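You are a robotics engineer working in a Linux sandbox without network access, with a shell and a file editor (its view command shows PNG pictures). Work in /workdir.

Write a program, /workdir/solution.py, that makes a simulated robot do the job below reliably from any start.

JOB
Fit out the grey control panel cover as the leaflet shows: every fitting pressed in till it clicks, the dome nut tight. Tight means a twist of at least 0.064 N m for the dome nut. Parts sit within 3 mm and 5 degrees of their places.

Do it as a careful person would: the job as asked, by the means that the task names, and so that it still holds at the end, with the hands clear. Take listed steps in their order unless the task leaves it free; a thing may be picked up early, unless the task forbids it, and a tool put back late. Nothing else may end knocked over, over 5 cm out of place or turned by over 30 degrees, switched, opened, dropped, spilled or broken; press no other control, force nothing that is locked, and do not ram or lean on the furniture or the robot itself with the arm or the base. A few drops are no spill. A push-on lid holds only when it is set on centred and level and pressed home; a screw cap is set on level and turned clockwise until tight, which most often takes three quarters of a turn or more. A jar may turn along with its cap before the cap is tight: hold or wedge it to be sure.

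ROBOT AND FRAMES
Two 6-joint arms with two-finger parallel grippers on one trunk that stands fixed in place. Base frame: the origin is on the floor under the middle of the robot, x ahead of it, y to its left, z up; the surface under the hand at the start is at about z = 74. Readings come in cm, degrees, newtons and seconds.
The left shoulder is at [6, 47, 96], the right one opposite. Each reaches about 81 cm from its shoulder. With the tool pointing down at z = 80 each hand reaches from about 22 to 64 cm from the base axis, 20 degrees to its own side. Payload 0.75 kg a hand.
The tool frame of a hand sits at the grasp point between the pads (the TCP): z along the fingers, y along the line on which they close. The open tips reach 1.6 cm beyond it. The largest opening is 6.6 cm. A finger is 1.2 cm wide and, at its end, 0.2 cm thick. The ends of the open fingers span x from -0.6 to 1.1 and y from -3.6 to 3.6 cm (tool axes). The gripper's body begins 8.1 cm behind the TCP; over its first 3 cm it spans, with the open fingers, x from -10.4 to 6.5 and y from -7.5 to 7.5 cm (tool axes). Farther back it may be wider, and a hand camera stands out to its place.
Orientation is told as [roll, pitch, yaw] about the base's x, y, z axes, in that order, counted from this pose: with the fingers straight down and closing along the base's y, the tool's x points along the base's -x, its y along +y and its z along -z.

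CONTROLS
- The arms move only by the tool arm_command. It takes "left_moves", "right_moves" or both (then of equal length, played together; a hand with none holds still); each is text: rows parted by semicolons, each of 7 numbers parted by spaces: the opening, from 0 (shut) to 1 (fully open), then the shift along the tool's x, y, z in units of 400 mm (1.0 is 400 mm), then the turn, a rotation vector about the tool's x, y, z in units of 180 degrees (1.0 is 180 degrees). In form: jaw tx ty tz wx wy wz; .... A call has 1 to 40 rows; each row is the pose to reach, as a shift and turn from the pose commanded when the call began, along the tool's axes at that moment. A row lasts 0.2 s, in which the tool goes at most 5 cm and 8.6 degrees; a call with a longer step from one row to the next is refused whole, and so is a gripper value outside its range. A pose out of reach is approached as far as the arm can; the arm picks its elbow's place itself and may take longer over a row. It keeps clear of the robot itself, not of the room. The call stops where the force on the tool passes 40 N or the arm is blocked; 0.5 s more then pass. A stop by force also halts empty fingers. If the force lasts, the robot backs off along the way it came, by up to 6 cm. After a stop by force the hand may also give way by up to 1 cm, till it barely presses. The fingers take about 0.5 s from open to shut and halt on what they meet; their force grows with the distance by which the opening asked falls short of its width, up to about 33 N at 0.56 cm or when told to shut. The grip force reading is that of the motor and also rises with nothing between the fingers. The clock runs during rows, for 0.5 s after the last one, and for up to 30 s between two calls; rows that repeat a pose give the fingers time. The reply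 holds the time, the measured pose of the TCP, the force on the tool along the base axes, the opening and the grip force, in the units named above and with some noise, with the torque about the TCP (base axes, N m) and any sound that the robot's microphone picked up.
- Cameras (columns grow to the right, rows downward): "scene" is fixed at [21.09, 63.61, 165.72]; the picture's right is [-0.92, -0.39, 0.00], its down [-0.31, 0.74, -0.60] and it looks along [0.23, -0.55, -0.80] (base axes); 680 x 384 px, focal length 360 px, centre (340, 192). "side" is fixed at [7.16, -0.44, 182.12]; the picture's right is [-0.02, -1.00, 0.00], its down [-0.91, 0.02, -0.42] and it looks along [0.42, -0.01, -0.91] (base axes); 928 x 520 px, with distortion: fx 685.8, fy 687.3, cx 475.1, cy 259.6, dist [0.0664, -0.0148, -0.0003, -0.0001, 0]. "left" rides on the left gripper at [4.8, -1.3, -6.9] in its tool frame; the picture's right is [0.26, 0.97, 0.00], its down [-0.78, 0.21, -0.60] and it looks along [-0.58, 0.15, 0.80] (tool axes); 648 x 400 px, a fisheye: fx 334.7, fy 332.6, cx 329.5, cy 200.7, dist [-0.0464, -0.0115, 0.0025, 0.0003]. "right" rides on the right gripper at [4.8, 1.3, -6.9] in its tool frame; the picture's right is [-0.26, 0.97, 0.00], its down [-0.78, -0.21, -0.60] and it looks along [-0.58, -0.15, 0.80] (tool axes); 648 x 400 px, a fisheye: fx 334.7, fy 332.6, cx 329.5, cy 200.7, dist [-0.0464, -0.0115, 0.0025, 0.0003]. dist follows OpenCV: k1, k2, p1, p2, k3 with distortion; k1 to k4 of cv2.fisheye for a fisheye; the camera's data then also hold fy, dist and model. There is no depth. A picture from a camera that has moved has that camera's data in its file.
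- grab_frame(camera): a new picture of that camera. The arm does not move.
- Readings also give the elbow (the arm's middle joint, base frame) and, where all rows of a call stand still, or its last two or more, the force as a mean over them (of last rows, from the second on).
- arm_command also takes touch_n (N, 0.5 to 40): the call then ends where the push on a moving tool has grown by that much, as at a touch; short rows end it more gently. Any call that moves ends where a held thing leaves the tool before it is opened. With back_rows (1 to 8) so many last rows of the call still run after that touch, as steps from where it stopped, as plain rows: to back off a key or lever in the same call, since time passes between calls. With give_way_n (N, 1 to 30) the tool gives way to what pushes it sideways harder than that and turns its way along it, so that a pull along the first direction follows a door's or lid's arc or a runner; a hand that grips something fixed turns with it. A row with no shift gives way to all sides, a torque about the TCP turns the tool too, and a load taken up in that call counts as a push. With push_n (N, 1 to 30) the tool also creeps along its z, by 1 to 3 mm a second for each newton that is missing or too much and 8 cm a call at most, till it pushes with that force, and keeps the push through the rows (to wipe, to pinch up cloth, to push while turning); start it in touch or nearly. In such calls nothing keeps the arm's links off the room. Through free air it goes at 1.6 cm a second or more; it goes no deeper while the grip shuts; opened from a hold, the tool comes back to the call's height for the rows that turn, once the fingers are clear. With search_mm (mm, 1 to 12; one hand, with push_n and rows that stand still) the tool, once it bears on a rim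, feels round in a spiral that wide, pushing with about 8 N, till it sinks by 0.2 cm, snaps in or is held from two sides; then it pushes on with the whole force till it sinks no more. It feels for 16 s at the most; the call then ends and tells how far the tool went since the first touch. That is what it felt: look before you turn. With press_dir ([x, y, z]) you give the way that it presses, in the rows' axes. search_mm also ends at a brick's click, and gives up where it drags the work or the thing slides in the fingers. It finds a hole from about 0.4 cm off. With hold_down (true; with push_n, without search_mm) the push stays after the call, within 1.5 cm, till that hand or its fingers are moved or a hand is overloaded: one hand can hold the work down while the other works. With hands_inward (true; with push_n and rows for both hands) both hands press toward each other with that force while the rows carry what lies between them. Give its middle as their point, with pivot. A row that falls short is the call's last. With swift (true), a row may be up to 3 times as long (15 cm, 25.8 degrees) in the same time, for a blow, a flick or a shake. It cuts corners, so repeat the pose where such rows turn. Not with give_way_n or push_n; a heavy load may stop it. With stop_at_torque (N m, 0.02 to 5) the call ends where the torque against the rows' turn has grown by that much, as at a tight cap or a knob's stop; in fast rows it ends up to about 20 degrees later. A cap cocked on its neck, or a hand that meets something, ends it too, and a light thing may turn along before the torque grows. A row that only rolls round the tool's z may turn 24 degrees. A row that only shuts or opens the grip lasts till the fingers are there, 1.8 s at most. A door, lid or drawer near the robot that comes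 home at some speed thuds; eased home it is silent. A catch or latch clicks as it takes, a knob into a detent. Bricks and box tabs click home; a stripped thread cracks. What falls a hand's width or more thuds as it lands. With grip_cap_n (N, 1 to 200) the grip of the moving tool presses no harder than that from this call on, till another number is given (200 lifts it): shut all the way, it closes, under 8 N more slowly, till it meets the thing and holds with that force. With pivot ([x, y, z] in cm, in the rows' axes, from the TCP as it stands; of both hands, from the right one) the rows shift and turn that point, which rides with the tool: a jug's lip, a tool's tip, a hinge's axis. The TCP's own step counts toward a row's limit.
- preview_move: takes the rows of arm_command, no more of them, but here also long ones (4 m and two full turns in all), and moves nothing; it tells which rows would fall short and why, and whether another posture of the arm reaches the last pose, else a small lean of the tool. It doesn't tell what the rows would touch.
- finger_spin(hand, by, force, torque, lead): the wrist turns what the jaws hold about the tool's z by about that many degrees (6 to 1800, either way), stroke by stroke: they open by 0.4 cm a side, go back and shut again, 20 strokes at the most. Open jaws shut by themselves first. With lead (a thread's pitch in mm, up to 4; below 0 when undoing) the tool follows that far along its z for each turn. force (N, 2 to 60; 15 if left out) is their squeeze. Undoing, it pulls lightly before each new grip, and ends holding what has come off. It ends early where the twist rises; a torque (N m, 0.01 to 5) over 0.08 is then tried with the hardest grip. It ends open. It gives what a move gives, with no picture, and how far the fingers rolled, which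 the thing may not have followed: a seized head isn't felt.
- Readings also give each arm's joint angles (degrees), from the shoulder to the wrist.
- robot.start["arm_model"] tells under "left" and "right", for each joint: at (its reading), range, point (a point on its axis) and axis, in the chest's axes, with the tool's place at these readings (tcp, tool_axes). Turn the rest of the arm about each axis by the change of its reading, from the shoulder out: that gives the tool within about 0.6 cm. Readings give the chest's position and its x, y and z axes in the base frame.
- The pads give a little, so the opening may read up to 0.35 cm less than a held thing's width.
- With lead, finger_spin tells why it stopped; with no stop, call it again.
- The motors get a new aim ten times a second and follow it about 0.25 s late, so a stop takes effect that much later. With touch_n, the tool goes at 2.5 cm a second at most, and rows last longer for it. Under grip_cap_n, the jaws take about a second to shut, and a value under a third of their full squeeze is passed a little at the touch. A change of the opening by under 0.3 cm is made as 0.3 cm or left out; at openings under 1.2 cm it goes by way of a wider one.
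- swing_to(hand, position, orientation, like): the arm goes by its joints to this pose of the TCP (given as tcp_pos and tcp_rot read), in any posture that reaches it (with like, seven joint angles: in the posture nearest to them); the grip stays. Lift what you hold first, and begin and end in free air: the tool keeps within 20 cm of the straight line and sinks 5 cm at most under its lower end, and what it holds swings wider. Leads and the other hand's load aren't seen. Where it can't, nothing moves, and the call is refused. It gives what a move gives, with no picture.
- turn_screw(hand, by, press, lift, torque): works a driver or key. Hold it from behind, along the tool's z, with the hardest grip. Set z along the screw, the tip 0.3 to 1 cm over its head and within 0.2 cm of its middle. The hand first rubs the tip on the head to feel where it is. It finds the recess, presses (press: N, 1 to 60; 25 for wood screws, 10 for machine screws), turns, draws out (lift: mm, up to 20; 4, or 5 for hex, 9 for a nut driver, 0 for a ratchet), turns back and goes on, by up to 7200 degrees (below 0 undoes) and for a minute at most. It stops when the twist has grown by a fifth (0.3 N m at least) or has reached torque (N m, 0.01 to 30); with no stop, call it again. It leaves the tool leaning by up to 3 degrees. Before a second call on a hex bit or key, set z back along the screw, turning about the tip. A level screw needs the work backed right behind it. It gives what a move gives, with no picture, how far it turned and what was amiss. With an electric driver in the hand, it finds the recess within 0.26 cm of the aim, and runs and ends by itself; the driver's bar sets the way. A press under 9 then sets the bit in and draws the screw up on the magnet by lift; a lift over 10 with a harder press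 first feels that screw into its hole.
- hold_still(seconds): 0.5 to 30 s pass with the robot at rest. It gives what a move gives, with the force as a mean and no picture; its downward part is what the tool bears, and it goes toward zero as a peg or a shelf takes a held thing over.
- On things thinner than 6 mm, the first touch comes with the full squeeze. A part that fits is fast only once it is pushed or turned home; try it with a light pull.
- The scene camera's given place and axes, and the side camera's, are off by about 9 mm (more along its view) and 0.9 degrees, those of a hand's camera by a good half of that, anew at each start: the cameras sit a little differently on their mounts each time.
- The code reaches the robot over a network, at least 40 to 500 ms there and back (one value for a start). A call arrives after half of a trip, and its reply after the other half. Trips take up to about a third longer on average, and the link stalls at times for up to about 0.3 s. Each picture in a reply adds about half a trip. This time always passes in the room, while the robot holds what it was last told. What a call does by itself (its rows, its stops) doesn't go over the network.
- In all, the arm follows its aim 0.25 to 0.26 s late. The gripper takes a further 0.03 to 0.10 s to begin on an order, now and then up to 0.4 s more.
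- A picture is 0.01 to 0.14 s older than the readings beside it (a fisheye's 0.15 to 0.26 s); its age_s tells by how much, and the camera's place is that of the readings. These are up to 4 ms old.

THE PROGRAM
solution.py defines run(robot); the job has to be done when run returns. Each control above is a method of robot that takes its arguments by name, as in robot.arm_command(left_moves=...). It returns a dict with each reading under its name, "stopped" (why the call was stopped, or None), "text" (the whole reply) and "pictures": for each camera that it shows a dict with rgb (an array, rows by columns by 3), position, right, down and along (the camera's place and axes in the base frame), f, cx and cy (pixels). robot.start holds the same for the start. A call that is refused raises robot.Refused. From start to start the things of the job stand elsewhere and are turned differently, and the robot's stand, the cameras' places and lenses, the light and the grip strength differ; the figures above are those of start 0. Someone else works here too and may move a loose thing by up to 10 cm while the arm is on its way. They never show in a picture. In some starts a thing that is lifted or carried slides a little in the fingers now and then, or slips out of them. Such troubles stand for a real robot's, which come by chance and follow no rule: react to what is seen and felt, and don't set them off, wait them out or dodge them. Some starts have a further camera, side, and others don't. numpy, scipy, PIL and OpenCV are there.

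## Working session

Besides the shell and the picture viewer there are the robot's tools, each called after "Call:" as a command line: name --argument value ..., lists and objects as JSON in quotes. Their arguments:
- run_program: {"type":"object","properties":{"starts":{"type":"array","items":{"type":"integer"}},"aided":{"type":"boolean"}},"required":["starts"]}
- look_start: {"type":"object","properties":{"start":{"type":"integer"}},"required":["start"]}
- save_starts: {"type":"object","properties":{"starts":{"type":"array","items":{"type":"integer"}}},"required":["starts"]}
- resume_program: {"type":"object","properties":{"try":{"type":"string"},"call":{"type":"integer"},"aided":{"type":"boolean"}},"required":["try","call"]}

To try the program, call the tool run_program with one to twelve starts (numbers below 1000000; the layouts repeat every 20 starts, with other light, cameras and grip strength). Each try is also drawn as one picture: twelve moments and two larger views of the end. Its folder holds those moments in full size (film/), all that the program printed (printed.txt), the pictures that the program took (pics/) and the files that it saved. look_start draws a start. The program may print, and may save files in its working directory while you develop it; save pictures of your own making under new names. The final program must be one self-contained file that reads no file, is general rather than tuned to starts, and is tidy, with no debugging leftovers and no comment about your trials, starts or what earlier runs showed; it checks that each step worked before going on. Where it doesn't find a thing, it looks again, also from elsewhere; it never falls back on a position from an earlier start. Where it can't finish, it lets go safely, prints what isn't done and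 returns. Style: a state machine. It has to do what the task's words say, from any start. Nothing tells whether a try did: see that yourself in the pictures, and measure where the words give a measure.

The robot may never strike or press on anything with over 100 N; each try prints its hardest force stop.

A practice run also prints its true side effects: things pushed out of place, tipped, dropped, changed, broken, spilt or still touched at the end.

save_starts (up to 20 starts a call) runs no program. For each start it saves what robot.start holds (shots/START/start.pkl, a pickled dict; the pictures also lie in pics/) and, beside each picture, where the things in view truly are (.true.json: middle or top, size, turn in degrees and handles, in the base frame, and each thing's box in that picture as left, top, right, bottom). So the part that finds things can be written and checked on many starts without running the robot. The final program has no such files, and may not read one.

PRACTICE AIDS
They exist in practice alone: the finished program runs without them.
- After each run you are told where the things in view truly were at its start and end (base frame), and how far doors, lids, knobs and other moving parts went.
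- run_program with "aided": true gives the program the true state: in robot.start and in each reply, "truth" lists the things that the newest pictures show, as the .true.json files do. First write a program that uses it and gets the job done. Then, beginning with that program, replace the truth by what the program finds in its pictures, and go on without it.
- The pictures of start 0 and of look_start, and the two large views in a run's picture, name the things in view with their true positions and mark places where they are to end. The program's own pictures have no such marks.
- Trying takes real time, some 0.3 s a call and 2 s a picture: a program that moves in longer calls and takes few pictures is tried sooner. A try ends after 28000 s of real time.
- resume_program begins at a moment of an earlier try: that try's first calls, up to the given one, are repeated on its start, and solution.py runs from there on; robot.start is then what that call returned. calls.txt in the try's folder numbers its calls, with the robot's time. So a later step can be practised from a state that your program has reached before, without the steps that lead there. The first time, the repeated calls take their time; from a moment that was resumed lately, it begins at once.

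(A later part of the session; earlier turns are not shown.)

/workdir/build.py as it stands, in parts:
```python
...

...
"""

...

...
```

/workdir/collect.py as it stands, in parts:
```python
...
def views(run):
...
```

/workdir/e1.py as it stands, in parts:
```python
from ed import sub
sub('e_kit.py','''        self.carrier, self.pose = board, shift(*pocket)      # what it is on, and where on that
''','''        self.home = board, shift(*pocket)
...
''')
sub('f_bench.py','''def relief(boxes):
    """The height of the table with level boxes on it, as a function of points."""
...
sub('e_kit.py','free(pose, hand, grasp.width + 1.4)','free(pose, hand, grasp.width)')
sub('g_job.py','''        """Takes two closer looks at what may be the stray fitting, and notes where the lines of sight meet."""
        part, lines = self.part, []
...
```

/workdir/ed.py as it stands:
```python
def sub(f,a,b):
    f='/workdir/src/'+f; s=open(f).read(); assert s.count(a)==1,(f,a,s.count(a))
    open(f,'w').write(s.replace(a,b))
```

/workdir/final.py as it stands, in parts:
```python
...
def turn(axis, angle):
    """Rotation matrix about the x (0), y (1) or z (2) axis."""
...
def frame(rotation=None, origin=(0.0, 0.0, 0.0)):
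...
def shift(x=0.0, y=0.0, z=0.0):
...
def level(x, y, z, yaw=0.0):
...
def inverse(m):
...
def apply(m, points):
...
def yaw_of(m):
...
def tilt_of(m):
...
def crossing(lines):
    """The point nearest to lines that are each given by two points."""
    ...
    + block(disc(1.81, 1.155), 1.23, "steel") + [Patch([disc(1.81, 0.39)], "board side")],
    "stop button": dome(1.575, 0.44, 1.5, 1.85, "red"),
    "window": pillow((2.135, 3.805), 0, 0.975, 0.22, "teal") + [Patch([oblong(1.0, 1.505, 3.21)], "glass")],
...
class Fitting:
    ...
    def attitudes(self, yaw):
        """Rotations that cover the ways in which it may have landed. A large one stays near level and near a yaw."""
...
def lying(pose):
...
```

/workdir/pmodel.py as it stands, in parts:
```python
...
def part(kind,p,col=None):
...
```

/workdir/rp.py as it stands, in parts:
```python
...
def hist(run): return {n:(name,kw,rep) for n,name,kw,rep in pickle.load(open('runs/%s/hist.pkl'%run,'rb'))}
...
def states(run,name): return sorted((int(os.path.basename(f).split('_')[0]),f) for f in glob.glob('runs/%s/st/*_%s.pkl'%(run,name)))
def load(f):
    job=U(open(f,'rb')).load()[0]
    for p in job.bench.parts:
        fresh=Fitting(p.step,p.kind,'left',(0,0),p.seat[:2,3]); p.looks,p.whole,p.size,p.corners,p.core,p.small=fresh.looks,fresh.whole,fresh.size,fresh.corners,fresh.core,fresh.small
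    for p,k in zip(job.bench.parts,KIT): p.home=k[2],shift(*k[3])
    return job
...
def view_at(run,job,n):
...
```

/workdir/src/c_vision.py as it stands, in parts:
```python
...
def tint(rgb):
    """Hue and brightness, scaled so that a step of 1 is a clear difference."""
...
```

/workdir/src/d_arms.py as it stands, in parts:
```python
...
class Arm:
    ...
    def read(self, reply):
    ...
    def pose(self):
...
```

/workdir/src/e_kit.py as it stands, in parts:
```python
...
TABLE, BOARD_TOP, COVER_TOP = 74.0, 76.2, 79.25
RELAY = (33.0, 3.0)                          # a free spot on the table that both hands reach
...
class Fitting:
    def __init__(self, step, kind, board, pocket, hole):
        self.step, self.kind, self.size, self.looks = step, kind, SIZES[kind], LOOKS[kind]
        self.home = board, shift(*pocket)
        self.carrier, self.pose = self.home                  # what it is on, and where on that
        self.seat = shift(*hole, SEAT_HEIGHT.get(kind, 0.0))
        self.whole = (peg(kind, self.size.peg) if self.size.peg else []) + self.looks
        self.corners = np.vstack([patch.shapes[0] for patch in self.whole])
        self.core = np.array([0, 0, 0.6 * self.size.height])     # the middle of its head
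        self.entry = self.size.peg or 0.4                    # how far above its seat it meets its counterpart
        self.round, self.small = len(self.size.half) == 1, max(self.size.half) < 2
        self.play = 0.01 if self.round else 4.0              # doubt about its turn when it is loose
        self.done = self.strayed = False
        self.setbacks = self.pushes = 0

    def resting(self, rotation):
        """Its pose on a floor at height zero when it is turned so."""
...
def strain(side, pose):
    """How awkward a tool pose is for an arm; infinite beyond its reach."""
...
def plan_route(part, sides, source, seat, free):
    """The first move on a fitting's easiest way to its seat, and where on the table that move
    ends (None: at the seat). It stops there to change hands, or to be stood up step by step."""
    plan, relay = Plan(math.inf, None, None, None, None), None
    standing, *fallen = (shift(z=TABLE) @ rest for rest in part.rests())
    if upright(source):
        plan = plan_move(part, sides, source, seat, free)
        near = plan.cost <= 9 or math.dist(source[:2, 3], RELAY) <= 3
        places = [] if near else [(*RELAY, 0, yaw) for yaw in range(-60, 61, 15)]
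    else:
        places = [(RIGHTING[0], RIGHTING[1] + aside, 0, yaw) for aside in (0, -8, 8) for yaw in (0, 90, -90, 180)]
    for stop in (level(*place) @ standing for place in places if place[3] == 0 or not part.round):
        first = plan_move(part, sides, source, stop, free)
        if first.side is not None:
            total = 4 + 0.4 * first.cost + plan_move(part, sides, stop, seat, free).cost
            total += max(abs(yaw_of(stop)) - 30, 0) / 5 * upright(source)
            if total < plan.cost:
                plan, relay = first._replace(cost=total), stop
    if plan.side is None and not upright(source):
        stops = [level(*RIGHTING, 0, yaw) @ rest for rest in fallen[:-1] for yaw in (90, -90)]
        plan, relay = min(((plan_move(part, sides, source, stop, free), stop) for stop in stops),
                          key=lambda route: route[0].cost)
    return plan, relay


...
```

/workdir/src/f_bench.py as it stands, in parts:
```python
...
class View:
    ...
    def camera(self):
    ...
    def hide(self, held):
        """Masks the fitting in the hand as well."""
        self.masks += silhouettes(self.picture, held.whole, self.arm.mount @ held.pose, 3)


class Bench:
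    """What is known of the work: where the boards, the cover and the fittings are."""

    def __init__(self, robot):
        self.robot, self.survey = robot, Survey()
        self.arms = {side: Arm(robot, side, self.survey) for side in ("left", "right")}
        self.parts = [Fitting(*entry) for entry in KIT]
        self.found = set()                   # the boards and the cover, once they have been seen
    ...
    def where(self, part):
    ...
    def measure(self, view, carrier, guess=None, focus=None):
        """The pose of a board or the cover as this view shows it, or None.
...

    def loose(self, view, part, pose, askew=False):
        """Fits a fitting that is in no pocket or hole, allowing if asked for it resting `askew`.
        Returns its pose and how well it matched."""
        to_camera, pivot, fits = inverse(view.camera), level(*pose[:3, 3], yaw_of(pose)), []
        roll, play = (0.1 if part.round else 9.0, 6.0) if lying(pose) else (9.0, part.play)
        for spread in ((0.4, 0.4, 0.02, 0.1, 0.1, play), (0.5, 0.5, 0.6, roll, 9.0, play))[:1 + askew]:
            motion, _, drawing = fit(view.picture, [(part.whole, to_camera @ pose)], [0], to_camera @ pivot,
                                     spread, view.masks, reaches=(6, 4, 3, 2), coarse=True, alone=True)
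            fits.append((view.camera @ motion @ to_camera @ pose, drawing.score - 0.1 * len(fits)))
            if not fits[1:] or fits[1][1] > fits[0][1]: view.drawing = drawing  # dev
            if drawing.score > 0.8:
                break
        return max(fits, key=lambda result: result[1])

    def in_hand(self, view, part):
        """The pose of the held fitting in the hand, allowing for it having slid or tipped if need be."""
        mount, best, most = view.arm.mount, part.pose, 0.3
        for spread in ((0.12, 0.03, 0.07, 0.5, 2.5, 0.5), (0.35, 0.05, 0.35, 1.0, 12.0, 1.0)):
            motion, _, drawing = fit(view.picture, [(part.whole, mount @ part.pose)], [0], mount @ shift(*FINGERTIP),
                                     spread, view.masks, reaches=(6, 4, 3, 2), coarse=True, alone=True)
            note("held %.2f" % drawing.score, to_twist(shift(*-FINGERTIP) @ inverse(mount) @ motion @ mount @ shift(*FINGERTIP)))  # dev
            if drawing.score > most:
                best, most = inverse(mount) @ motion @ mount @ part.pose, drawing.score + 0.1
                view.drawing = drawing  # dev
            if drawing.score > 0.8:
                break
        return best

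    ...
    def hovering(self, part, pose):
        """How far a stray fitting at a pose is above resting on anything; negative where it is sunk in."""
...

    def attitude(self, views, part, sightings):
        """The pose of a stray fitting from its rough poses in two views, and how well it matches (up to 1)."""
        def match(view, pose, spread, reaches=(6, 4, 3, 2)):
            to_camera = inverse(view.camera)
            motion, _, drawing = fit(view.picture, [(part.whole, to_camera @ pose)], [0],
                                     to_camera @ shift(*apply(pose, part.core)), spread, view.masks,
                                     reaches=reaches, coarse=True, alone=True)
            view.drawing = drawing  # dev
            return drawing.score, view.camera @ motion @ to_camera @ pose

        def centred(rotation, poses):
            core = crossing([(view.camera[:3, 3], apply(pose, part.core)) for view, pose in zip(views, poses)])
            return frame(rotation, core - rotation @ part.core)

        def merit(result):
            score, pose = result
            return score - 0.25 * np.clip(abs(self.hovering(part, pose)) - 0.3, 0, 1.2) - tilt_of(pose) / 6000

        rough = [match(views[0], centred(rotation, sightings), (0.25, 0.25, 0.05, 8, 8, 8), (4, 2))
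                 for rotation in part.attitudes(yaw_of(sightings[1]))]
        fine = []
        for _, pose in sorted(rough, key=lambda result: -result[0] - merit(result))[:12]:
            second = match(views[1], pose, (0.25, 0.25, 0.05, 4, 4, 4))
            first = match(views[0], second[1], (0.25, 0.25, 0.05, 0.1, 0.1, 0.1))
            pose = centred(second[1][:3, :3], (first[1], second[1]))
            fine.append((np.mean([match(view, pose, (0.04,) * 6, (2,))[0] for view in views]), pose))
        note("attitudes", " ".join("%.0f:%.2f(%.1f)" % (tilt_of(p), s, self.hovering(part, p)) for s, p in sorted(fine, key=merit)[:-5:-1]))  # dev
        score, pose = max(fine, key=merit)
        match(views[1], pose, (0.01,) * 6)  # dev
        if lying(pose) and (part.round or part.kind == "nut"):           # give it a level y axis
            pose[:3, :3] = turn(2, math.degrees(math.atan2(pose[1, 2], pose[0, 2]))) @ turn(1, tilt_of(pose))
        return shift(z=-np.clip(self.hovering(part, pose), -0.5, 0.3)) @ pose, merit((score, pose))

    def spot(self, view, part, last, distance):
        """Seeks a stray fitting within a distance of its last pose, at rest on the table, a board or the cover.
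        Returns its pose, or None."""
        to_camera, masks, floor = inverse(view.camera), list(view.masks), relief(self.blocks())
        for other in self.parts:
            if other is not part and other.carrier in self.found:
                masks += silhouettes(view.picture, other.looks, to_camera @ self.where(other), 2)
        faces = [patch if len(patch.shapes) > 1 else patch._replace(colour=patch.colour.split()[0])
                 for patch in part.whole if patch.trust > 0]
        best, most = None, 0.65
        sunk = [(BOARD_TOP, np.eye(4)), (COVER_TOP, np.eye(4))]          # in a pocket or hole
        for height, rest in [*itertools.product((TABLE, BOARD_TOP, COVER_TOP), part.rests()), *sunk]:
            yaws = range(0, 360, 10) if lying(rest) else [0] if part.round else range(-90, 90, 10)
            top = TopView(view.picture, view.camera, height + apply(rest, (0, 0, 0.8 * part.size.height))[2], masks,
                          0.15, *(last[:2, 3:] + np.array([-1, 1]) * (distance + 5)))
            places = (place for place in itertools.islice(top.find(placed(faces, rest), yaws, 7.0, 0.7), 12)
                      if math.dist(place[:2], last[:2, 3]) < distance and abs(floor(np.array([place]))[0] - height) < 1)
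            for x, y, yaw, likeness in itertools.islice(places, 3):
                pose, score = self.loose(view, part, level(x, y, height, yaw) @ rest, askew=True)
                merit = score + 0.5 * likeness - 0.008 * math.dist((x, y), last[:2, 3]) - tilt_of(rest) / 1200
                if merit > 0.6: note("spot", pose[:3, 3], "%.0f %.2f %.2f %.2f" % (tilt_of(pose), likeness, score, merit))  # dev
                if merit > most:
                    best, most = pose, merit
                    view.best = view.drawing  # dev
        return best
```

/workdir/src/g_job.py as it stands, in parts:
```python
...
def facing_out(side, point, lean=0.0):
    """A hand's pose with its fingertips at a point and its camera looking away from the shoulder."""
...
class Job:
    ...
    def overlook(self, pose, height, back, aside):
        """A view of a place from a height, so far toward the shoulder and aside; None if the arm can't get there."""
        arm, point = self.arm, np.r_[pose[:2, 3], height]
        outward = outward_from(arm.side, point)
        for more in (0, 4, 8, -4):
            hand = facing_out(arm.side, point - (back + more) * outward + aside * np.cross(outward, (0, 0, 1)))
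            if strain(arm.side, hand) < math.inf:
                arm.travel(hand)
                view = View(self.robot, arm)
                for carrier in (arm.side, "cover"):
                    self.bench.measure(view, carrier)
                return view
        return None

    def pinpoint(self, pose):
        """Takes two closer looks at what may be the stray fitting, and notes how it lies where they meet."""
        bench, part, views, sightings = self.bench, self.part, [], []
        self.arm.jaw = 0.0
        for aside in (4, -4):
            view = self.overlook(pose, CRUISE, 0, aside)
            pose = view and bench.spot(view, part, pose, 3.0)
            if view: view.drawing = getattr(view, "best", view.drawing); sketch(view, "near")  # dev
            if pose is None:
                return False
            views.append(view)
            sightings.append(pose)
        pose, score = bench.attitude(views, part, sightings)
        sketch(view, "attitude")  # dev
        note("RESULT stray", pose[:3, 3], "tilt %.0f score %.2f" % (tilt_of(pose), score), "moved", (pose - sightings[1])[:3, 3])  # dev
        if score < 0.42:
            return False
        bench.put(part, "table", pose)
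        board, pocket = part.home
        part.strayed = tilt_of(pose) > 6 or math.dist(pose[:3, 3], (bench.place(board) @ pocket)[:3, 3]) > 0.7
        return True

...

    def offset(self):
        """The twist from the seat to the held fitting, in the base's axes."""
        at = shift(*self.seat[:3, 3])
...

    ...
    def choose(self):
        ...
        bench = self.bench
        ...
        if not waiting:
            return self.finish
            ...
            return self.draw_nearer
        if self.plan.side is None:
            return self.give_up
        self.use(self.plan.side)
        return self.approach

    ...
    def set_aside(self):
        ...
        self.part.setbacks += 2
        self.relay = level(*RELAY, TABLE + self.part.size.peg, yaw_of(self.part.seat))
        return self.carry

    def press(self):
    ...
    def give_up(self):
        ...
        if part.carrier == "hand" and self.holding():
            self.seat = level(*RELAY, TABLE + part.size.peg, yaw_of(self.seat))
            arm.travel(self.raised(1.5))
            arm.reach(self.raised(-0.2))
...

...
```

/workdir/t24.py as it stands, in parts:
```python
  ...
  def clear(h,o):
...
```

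```bash
cd /workdir; python3 - <<'EOF'
from ed import sub
sub('g_job.py','''        for more in (0, 4, 8, -4):
            hand = facing_out(arm.side, point - (back + more) * outward + aside * np.cross(outward, (0, 0, 1)))
''','''        for more, lean in ((0, 0), (3, -12), (6, -24), (10, -30), (-4, 0)):
            hand = facing_out(arm.side, point - (back + more) * outward + aside * np.cross(outward, (0, 0, 1)), lean)
''')
sub('g_job.py','''        self.arm.jaw = 0.0
        for aside in (4, -4):''','''        for aside in (4, -4):''')
sub('g_job.py','''        self.relay = level(*RELAY, TABLE + self.part.size.peg, yaw_of(self.part.seat))
        return self.carry
''','''        self.relay = self.free_spot()
        return self.carry
''')
sub('g_job.py','''            self.seat = level(*RELAY, TABLE + part.size.peg, yaw_of(self.seat))
''','''            self.seat = self.free_spot() @ self.plan.target
''')
sub('g_job.py','''    def offset(self):
''','''    def free_spot(self):
        """Where on the table the held fitting is most easily stood."""
        spots = [level(RELAY[0], RELAY[1] + aside, TABLE + self.part.size.peg, yaw)
                 for aside in (0, -6, 6) for yaw in range(-90, 91, 15)]
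        return min(spots, key=lambda spot: abs(yaw_of(spot)) / 10 + abs(spot[1, 3] - RELAY[1]) / 2
                   + strain(self.arm.side, spot @ self.plan.target @ inverse(self.part.pose)))

    def offset(self):
''')
sub('e_kit.py','''        near = plan.cost <= 9 or math.dist(source[:2, 3], RELAY) <= 3
''','''        near = plan.cost <= 9 or plan.side is not None and math.dist(source[:2, 3], RELAY) <= 3
''')
sub('e_kit.py','''        self.setbacks = self.pushes = 0
''','''        self.setbacks = self.pushes = 0
        self.sightings = []                                  # where it was taken to be each time it had strayed
''')
sub('f_bench.py','''                if merit > 0.6: note(''','''                merit -= 0.12 * sum(math.dist((x, y), earlier) < 1.0 for earlier in part.sightings)
                if merit > 0.6: note(''')
EOF
grep -n "def learn_colours" -B2 -A8 src/c_vision.py; sed -n '/^class Drawing/,/def _fill/p' src/c_vision.py
```

```text
146-        self.source, self.outer = source[keep], outer[keep]  # dev
147-
148:    def learn_colours(self):
149-        """Takes each patch's colour from the picture, shade included."""
150-        for label in np.unique(self.label):
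151-            seen = self.picture.rgb[self.labels == label]
152-            if len(seen) > 30:
153-                self.colours[label] = np.median(seen, axis=0) / self.picture.gain
154-
155-    def contrast(self, inner, outer, index):
156-        """How much the colours met just inside and outside of edge points look like those edges."""
class Drawing:
    """The bodies as the camera should see them: a label for each pixel and
    points along each visible edge. Later bodies cover earlier ones."""

    def __init__(self, picture, bodies, masks=(), alone=False, spacing=5.0):
        """Edges of bodies drawn `alone` are told by their own colour only, whatever lies behind."""
        self.picture, self.labels = picture, np.zeros((picture.height, picture.width), np.int16)
        self.alone = alone
        self.patches, self.owners = [Patch(None, "table")], [-1]
        rims = []
        for index, (patches, pose) in enumerate(bodies):
            eye = inverse(pose)[:3, 3]
            for patch in patches:
                label, fills = len(self.patches), []
                self.patches.append(patch)
                self.owners.append(index)
                for number, points in enumerate(patch.shapes):
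                    i, j, f = outline(points, eye, spacing / picture.focal[0])
                    rim = points[i] + (points[j] - points[i]) * f[:, None]
                    pixels = picture.project(apply(pose, rim))
                    fills.append(np.round(pixels * 8).astype(np.int32))
                    twin = rim + (patch.shapes[-1 - number] - points)[0]       # a bore's other end
                    beyond = picture.project(apply(pose, twin)) - pixels if len(patch.shapes) > 1 else 0 * pixels
                    trust = np.full(len(i), patch.trust * 0.4 ** number)
                    rims.append((np.full(len(i), label), rim, pixels, beyond, trust))
                    rims[-1] += (np.column_stack([np.full(len(i), number), i, j, f]),)  # dev
                self._fill(fills, label)
        self.labels[picture.hidden(masks)] = HIDDEN
        self._find_edges(rims)

    def _fill(self, polygons, label):
```

```bash
cd /workdir; python3 - <<'EOF'
from ed import sub
sub('c_vision.py','''    def contrast(self, inner, outer, index):''','''    def hue_match(self):
        """How well the picture has the hues of the patches, lit or shaded (up to 1)."""
        total = weight = 0.0
        for label, patch in enumerate(self.patches[1:], 1):
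            seen = tint(self.picture.rgb[self.labels == label] / self.picture.gain)[:, None, :3]
            names = [name for name in COLOURS if name.split()[0] == patch.colour.split()[0]]
            apart = ((seen - tint(np.array([COLOURS[name] for name in names]))[:, :3]) ** 2).sum(2).min(1)
            total += np.exp(-apart / 3.0).sum() / math.sqrt(len(seen) + 10)
            weight += len(seen) / math.sqrt(len(seen) + 10)
        return total / max(weight, 1.0)

    def contrast(self, inner, outer, index):''')
sub('f_bench.py','''                if merit > 0.6: note(''','''                CAND.append((pose, score, likeness, view.drawing.hue_match(), math.dist((x, y), last[:2, 3]), tilt_of(rest), self.hovering(part, pose)))  # dev
                if merit > 0.6: note(''')
EOF
echo "CAND=[]" >> lib.py
sed -i "s/    for p,k in zip(job.bench.parts,KIT): p.home=k\[2\],shift(\*k\[3\])/    for p,k in zip(job.bench.parts,KIT):\n        p.home=k[2],shift(*k[3]); p.sightings=[]\n        if p.carrier=='lost': p.carrier=None/" rp.py
cat > t30.py <<'EOF'
# far-view candidates with truth
from rp import *
import lib
NAME={'rivet':'push rivet','grille':'vent grille','grommet':'rubber grommet','key':'push key','gland':'cable gland','bezel':'display bezel','collar':'stop collar'}
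def job(a):
    run,n,f=a; h=hist(run); j=load(f); p=j.part; b=j.bench
    if p.carrier!='hand' or not(p.kind in NAME or 'lamp' in p.kind): return
    m=next((k for k in range(n+2,n+9) if h[k][0]=='grab_frame' and h[k][1]['camera']==j.arm.side),None)
    if m is None: return
    last=j.arm.pose@p.pose; v=view_at(run,j,m); p.carrier=None
    for c in (j.arm.side,'cover'): b.measure(v,c)
    lib.CAND.clear(); b.spot(v,p,last,25)
    name=NAME.get(p.kind,'lamp lens'); others=[b.where(o)[:3,3] for o in b.parts if o.kind.split()[-1]==p.kind.split()[-1] and o is not p and o.carrier]
    T=[x for x in h[m][2]['truth'] if x['name']==name and all(math.dist(x['centre'],o)>1.6 for o in others) and math.dist(x['centre'][:2],last[:2,3])<26]
    out=[]
    for pose,*ft in lib.CAND:
        c=apply(pose,(0,0,(p.size.height-p.size.peg)/2)); cam=v.camera[:3,3]
        err=min([np.linalg.norm(np.cross(np.array(t['centre'])-cam,(c-cam)/np.linalg.norm(c-cam))) for t in T],default=99)
        out.append((err,*ft))
    return run,m,p.kind,[(t['centre'],t['tilt']) for t in T],np.array(out)
if __name__=='__main__':
    import multiprocessing as mp
    A=[(d[5:],n,f) for d in sorted(glob.glob('runs/03[23]_*')) for n,f in states(d[5:],'seek')]
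    R=[r for r in mp.Pool(2).map(job,A,1) if r]; pickle.dump(R,open('far.pkl','wb')); print(len(R))
EOF
time python3 t30.py
```

```text
133
real	6m5.051s
user	11m42.288s
sys	0m16.020s
```

```bash
cd /workdir; cat > t31.py <<'EOF'
import pickle,numpy as np,itertools
np.set_printoptions(precision=2,suppress=True,linewidth=200)
R=pickle.load(open('far.pkl','rb'))
def ev(w,thr,show=False):
    ok=bad=none=0
    for run,m,kind,T,C in R:
        if not len(C): none+=1; continue
        e,s,l,h,d,t,hov=C.T
        M=s+w[0]*l+w[1]*(h-0.7)-w[2]*d-t/w[3]-w[4]*np.clip(np.abs(hov)-0.3,0,1.2)
        i=M.argmax(); r='none' if M[i]<thr else 'ok' if e[i]<1.3 else 'bad'
        ok+=r=='ok'; bad+=r=='bad'; none+=r=='none'
        if show and r!='ok':
            tr=np.flatnonzero(e<1.3); k=tr[M[tr].argmax()] if len(tr) else None
            print(r,run[2:],m,kind,T[:1],'best %.2f'%M[i],C[i,1:6],'true',None if k is None else ('%.2f'%M[k],C[k,1:6]))
    return ok,bad,none
print(ev((0.5,0,0.008,1200,0),0.65))
res=[(ev(w,thr),w,thr) for w in itertools.product((0.3,0.5,0.8),(0,0.2,0.4,0.7),(0.004,0.008),(1200,4000),(0,0.1)) for thr in (0.5,0.6,0.7)]
res.sort(key=lambda r:-(r[0][0]-0.3*r[0][1]))
for r in res[:8]: print(r)
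ev(res[0][1],res[0][2],True)
EOF
python3 t31.py | sed 's/  */ /g; s/array//g' | cut -c1-190
```

```text
(114, 9, 10)
((125, 2, 6), (0.5, 0.7, 0.004, 1200, 0.1), 0.5)
((125, 2, 6), (0.5, 0.7, 0.004, 4000, 0.1), 0.5)
((125, 2, 6), (0.8, 0.7, 0.004, 1200, 0.1), 0.6)
((125, 3, 5), (0.5, 0.4, 0.004, 4000, 0.1), 0.5)
((125, 3, 5), (0.8, 0.7, 0.008, 1200, 0.1), 0.5)
((125, 4, 4), (0.8, 0.7, 0.004, 1200, 0.1), 0.5)
((124, 1, 8), (0.5, 0.4, 0.004, 4000, 0.1), 0.6)
((124, 3, 6), (0.8, 0.7, 0.004, 4000, 0.1), 0.6)
bad 2_start104 195 grille [([61.5, -16.8, 76.1], 150)] best 0.60 [0.41 0.37 0.8 1.97 0. ] true None
none 2_start121 324 green lamp [([58.8, 1.2, 76.2], 96)] best 0.30 [ 0.47 0.26 0.41 4.51 92. ] true ('0.30', ([ 0.47, 0.26, 0.41, 4.51, 92. ]))
bad 2_start126 419 grille [([57.7, 36.7, 76.2], 0)] best 0.87 [0.82 0.44 0.46 1.09 0. ] true None
none 2_start126 897 bezel [([64.1, 35.1, 76.0], 36)] best 0.45 [ 0.42 0.33 0.73 18.6 0. ] true None
none 2_start132 361 green lamp [([75.8, 22.3, 75.0], 96)] best 0.44 [0.57 0.41 0.26 6.15 0. ] true None
none 2_start132 471 key [([39.7, -23.5, 76.2], 0)] best 0.30 [ 0.37 0.07 0.74 16.96 70. ] true None
none 3_start131 144 rivet [([29.2, -26.2, 75.1], 180)] best 0.22 [ 0.72 0.2 0. 10.55 92. ] true None
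none 3_start131 778 gland [([29.0, 50.4, 75.5], 180)] best 0.35 [ 0.32 0.22 0.64 11.54 0. ] true None
```

```bash
cd /workdir; python3 - <<'EOF'
from ed import sub
s=open('src/f_bench.py').read()
a=s.index('    def loose(self'); b=s.index('    def in_hand(self')
s=s[:a]+'''    def loose(self, view, part, pose, askew=False):
        """Fits a fitting that is in no pocket or hole, allowing if asked for it resting `askew`.
        Returns its pose and how well it matched."""
        pivot = level(*pose[:3, 3], yaw_of(pose))
        roll, play = (0.1 if part.round else 9.0, 6.0) if lying(pose) else (9.0, part.play)
        plain = view.match(part, pose, pivot, (0.4, 0.4, 0.02, 0.1, 0.1, play))
        if not askew or plain[1] > 0.9:
            return plain
        tipped = view.match(part, pose, pivot, (0.5, 0.5, 0.6, roll, 9.0, play))
        return tipped if tipped[1] > plain[1] + 0.1 else plain

'''+s[b:]
a=s.index('    def attitude(self'); b=s.index('    def spot(self')
s=s[:a]+'''    def attitude(self, views, part, sightings):
        """The pose of a stray fitting from its rough poses in two views, and how well it matches."""
        def match(view, pose, spread, reaches=(6, 4, 3, 2)):
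            return view.match(part, pose, shift(*apply(pose, part.core)), spread, reaches)

        def centred(rotation, poses):
            core = crossing([(view.camera[:3, 3], apply(pose, part.core)) for view, pose in zip(views, poses)])
            return frame(rotation, core - rotation @ part.core)

        def merit(result):
            pose, score = result
            return score - 0.25 * np.clip(abs(self.hovering(part, pose)) - 0.3, 0, 1.2) - tilt_of(pose) / 6000

        rough = [match(views[0], centred(rotation, sightings), (0.25, 0.25, 0.05, 8, 8, 8), (4, 2))
                 for rotation in part.attitudes(yaw_of(sightings[1]))]
        fine = []
        for pose, _ in sorted(rough, key=lambda result: -result[1] - merit(result))[:12]:
            second, _ = match(views[1], pose, (0.25, 0.25, 0.05, 4, 4, 4))
            first, _ = match(views[0], second, (0.25, 0.25, 0.05, 0.1, 0.1, 0.1))
            pose = centred(second[:3, :3], (first, second))
            fine.append((pose, np.mean([match(view, pose, (0.04,) * 6, (2,))[1] for view in views])))
        note("attitudes", " ".join("%.0f:%.2f(%.1f)" % (tilt_of(p), s, self.hovering(part, p)) for p, s in sorted(fine, key=merit)[:-5:-1]))  # dev
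        pose, score = max(fine, key=merit)
        match(views[1], pose, (0.01,) * 6)  # dev
        if lying(pose) and (part.round or part.kind == "nut"):           # give it a level y axis
            pose[:3, :3] = turn(2, math.degrees(math.atan2(pose[1, 2], pose[0, 2]))) @ turn(1, tilt_of(pose))
        return shift(z=-np.clip(self.hovering(part, pose), -0.5, 0.3)) @ pose, merit((pose, score))

'''+s[b:]
open('src/f_bench.py','w').write(s)
sub('f_bench.py','''self.arm.mount @ held.pose, 3)
''','''self.arm.mount @ held.pose, 3)

    def match(self, part, pose, pivot, spread, reaches=(6, 4, 3, 2)):
        """Fits a fitting, whatever lies behind it. Returns its pose, and about 1 if its outline and hues agree."""
        to_camera = inverse(self.camera)
        motion, _, drawing = fit(self.picture, [(part.whole, to_camera @ pose)], [0], to_camera @ pivot, spread,
                                 self.masks, reaches=reaches, coarse=True, alone=True)
        self.drawing = drawing  # dev
        return self.camera @ motion @ to_camera @ pose, drawing.score + 0.7 * (drawing.hue_match() - 0.7)
''')
sub('f_bench.py','''        best, most = None, 0.65
''','''        best, most = None, 0.5
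''')
sub('f_bench.py','- 0.008 * math.dist((x, y), last[:2, 3]) -','- 0.004 * math.dist((x, y), last[:2, 3]) -')
sub('f_bench.py','''                CAND.append((pose, score, likeness, view.drawing.hue_match(), math.dist((x, y), last[:2, 3]), tilt_of(rest), self.hovering(part, pose)))  # dev
''','')
sub('g_job.py','''        if score < 0.42:
            return False
''','''        part.sightings.append(pose[:2, 3])
        if score < 0.4:
            return False
''')
sub('g_job.py','''        if self.plan.side is None:
            return self.give_up
''','''        if self.plan.side is None:
            return self.seek if part.strayed else self.give_up
''')
EOF
sed -i "s/        if p.carrier=='lost': p.carrier=None/        p.sightings=[]\n        if p.carrier=='lost': p.carrier=None/" t27.py; cp o1.txt o2.txt; NP=1 python3 t27.py > o1.txt 2>&1; sed 's/  */ /g; s/| - 0 gap 1.4//; s/ lamp//; s/stop button/stop/' o1.txt | awk '{t=$3; sub("T","",t); split($0,a,"|"); split(a[2],b," "); split(a[3],c,"[:(]"); d=t-b[1]; if ((t!="None" && (d>9||d<-9)) || c[2]<0.7 || t=="None") print}' | cut -c1-110
```

```text
14 stop TNone None| 75 [ 48.4 -17.5 75.4] | 75:0.87(-0.1) 73:0.85(-0.1) 107:  4s
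15 stop TNone None| 75 [ 48.4 -17.5 75.4] | 75:0.86(-0.1) 73:0.85(-0.1) 78:0  4s
16 window TNone None| 15 [46. -7.9 81.1] | 15:1.03(0.0) 16:1.03(0.0) 15:1.0  4s
17 nut TNone None| 1 [42.4 33.5 76.3] | 1:1.06(-0.0) 17:0.85(-0.2) 25:0.  5s
18 rivet TNone None| 31 [52.7 19. 78.7] | 31:0.19(0.0) 153:0.19(0.0) 59:0.  5s
26 grille T0 [-1. 0.2 0.7]| 29 [58.1 15.4 80.9] | 29:0.67(0.0) 8:0.66(0.1) 5:0.66(  4s
33 gland T33 [-0.6 0.1 0.5]| 51 [47.4 14. 80.4] | 51:0.71(-0.5) 150:0.68(-0.5) 21:  15s
34 gland T34 [-0.9 0.2 0.3]| 123 [47.3 13.8 81. ] | 123:0.59(-0.2) 96:0.67(-0.8) 177  15s
35 gland T90 [-0.8 0. 0.6]| 120 [33.3 0.6 76. ] | 120:0.65(0.5) 91:0.56(0.0) 93:0.  14s
39 stop TNone None| 77 [ 50.9 -10.3 80.7] | 77:0.67(-0.2) 76:0.66(-0.2) 92:0  5s
40 window TNone None| 2 [33.8 2.3 75.4] | 2:0.86(0.0) 0:0.86(0.1) 2:0.84(0  5s
41 nut TNone None| 1 [39.7 40.9 76.3] | 1:0.96(-0.1) 21:0.72(-0.2) 25:0.  6s
59 nut TNone None| 1 [49.7 17.9 79.4] | 1:0.95(-0.0) 16:0.70(-0.4) 26:0.  6s
60 stop TNone None| 176 [ 41.2 -28.6 78.2] | 176:0.53(0.2) 150:0.47(-0.2) 151  5s
61 window TNone None| 8 [ 52.7 -23.8 78.1] | 8:0.44(-0.3) 11:0.46(-0.4) 5:0.4  4s
71 red T96 [-0.7 0. 0.6]| 65 [29.4 9.4 75.5] | 65:0.36(0.7) 62:0.38(1.2) 29:0.1  4s
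73 key T118 [-0.6 0. 0.1]| 27 [52.5 32.1 77.4] | 27:0.35(0.0) 53:0.19(0.0) 96:0.1  21s
74 key T118 [-0.6 0.1 -0.2]| 113 [52.5 32.1 77.1] | 113:0.67(0.0) 116:0.63(0.0) 108:  21s
75 key T135 [-0.3 -0.1 -0.1]| 24 [31.2 -5.7 75.4] | 24:0.61(-0.7) 83:0.48(-0.1) 64:0  20s
78 nut TNone None| 124 [51.7 27.5 76.1] | 124:0.73(0.0) 120:0.72(0.0) 24:0  6s
79 stop TNone None| 75 [ 35.8 -31.1 77.7] | 75:0.89(0.1) 73:0.89(0.1) 106:0.  5s
80 window TNone None| 1 [ 48.4 -35.8 77.6] | 1:1.02(0.0) 0:1.00(0.1) 1:0.99(0  4s
```

```bash
cd /workdir && ls && cp -r src bak/src_033 && python3 build.py final.py && wc -l final.py src/*.py && python3 -c "import ast;ast.parse(open('final.py').read())" && cat res.sh
```

```text
F.json
P.json
P2.json
__pycache__
att.pkl
ba.py
bak
bias.py
build.py
cal.py
cam.py
collect.py
dev.py
dr.py
dropx.py
drv.py
e1.py
ed.py
exp.py
far.pkl
final.py
fing.py
fit0.py
hands.pkl
kd.py
kin.py
layouts.pkl
lb.sh
lg.sh
lib.py
mont.py
near_032.pkl
nutx.py
o1.txt
o2.txt
pics
plt.py
pmodel.py
rec.py
res.sh
rp.py
runs
sc.py
sh2.py
shots
sol_dev.py
solution.py
src
src_v1
start0
t1.py
t10.py
t11.py
t12.py
t13.py
t14.py
t15.py
t16.py
t17.py
t18.py
t19.py
t2.py
t20.py
t21.py
t22.py
t23.py
t24.py
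t25.py
t26.py
t27.py
t28.py
t29.py
t3.py
t30.py
t31.py
t4.py
t5.py
t6.py
t7.py
t8.py
t9.py
tr.py
upg.py
v
va.pkl
vb.pkl
vc.pkl
views0.pkl
views1.pkl
1893 lines
  1893 final.py
   114 src/a_geom.py
   145 src/b_model.py
   368 src/c_vision.py
   197 src/d_arms.py
   190 src/e_kit.py
   285 src/f_bench.py
   617 src/g_job.py
  3809 total
#!/bin/bash
# batch summary: res.sh NNN
for d in runs/$1_start*; do echo "${d#runs/} $(grep -o '^#[0-9]* t=[0-9]*' $d/dev.txt | tail -1): $(grep -h RESULT $d/dev.txt | sed "s/ *RESULT //; s/ \['snap'\]//; s/ \[\]//; s/ True//; s/ False/!/; s/ lamp//; s/pushed [a-z]*/P/; s/  */ /g" | tr '\n' ';')"; grep -A30 Traceback $d/dev.txt | tail -8; done
```

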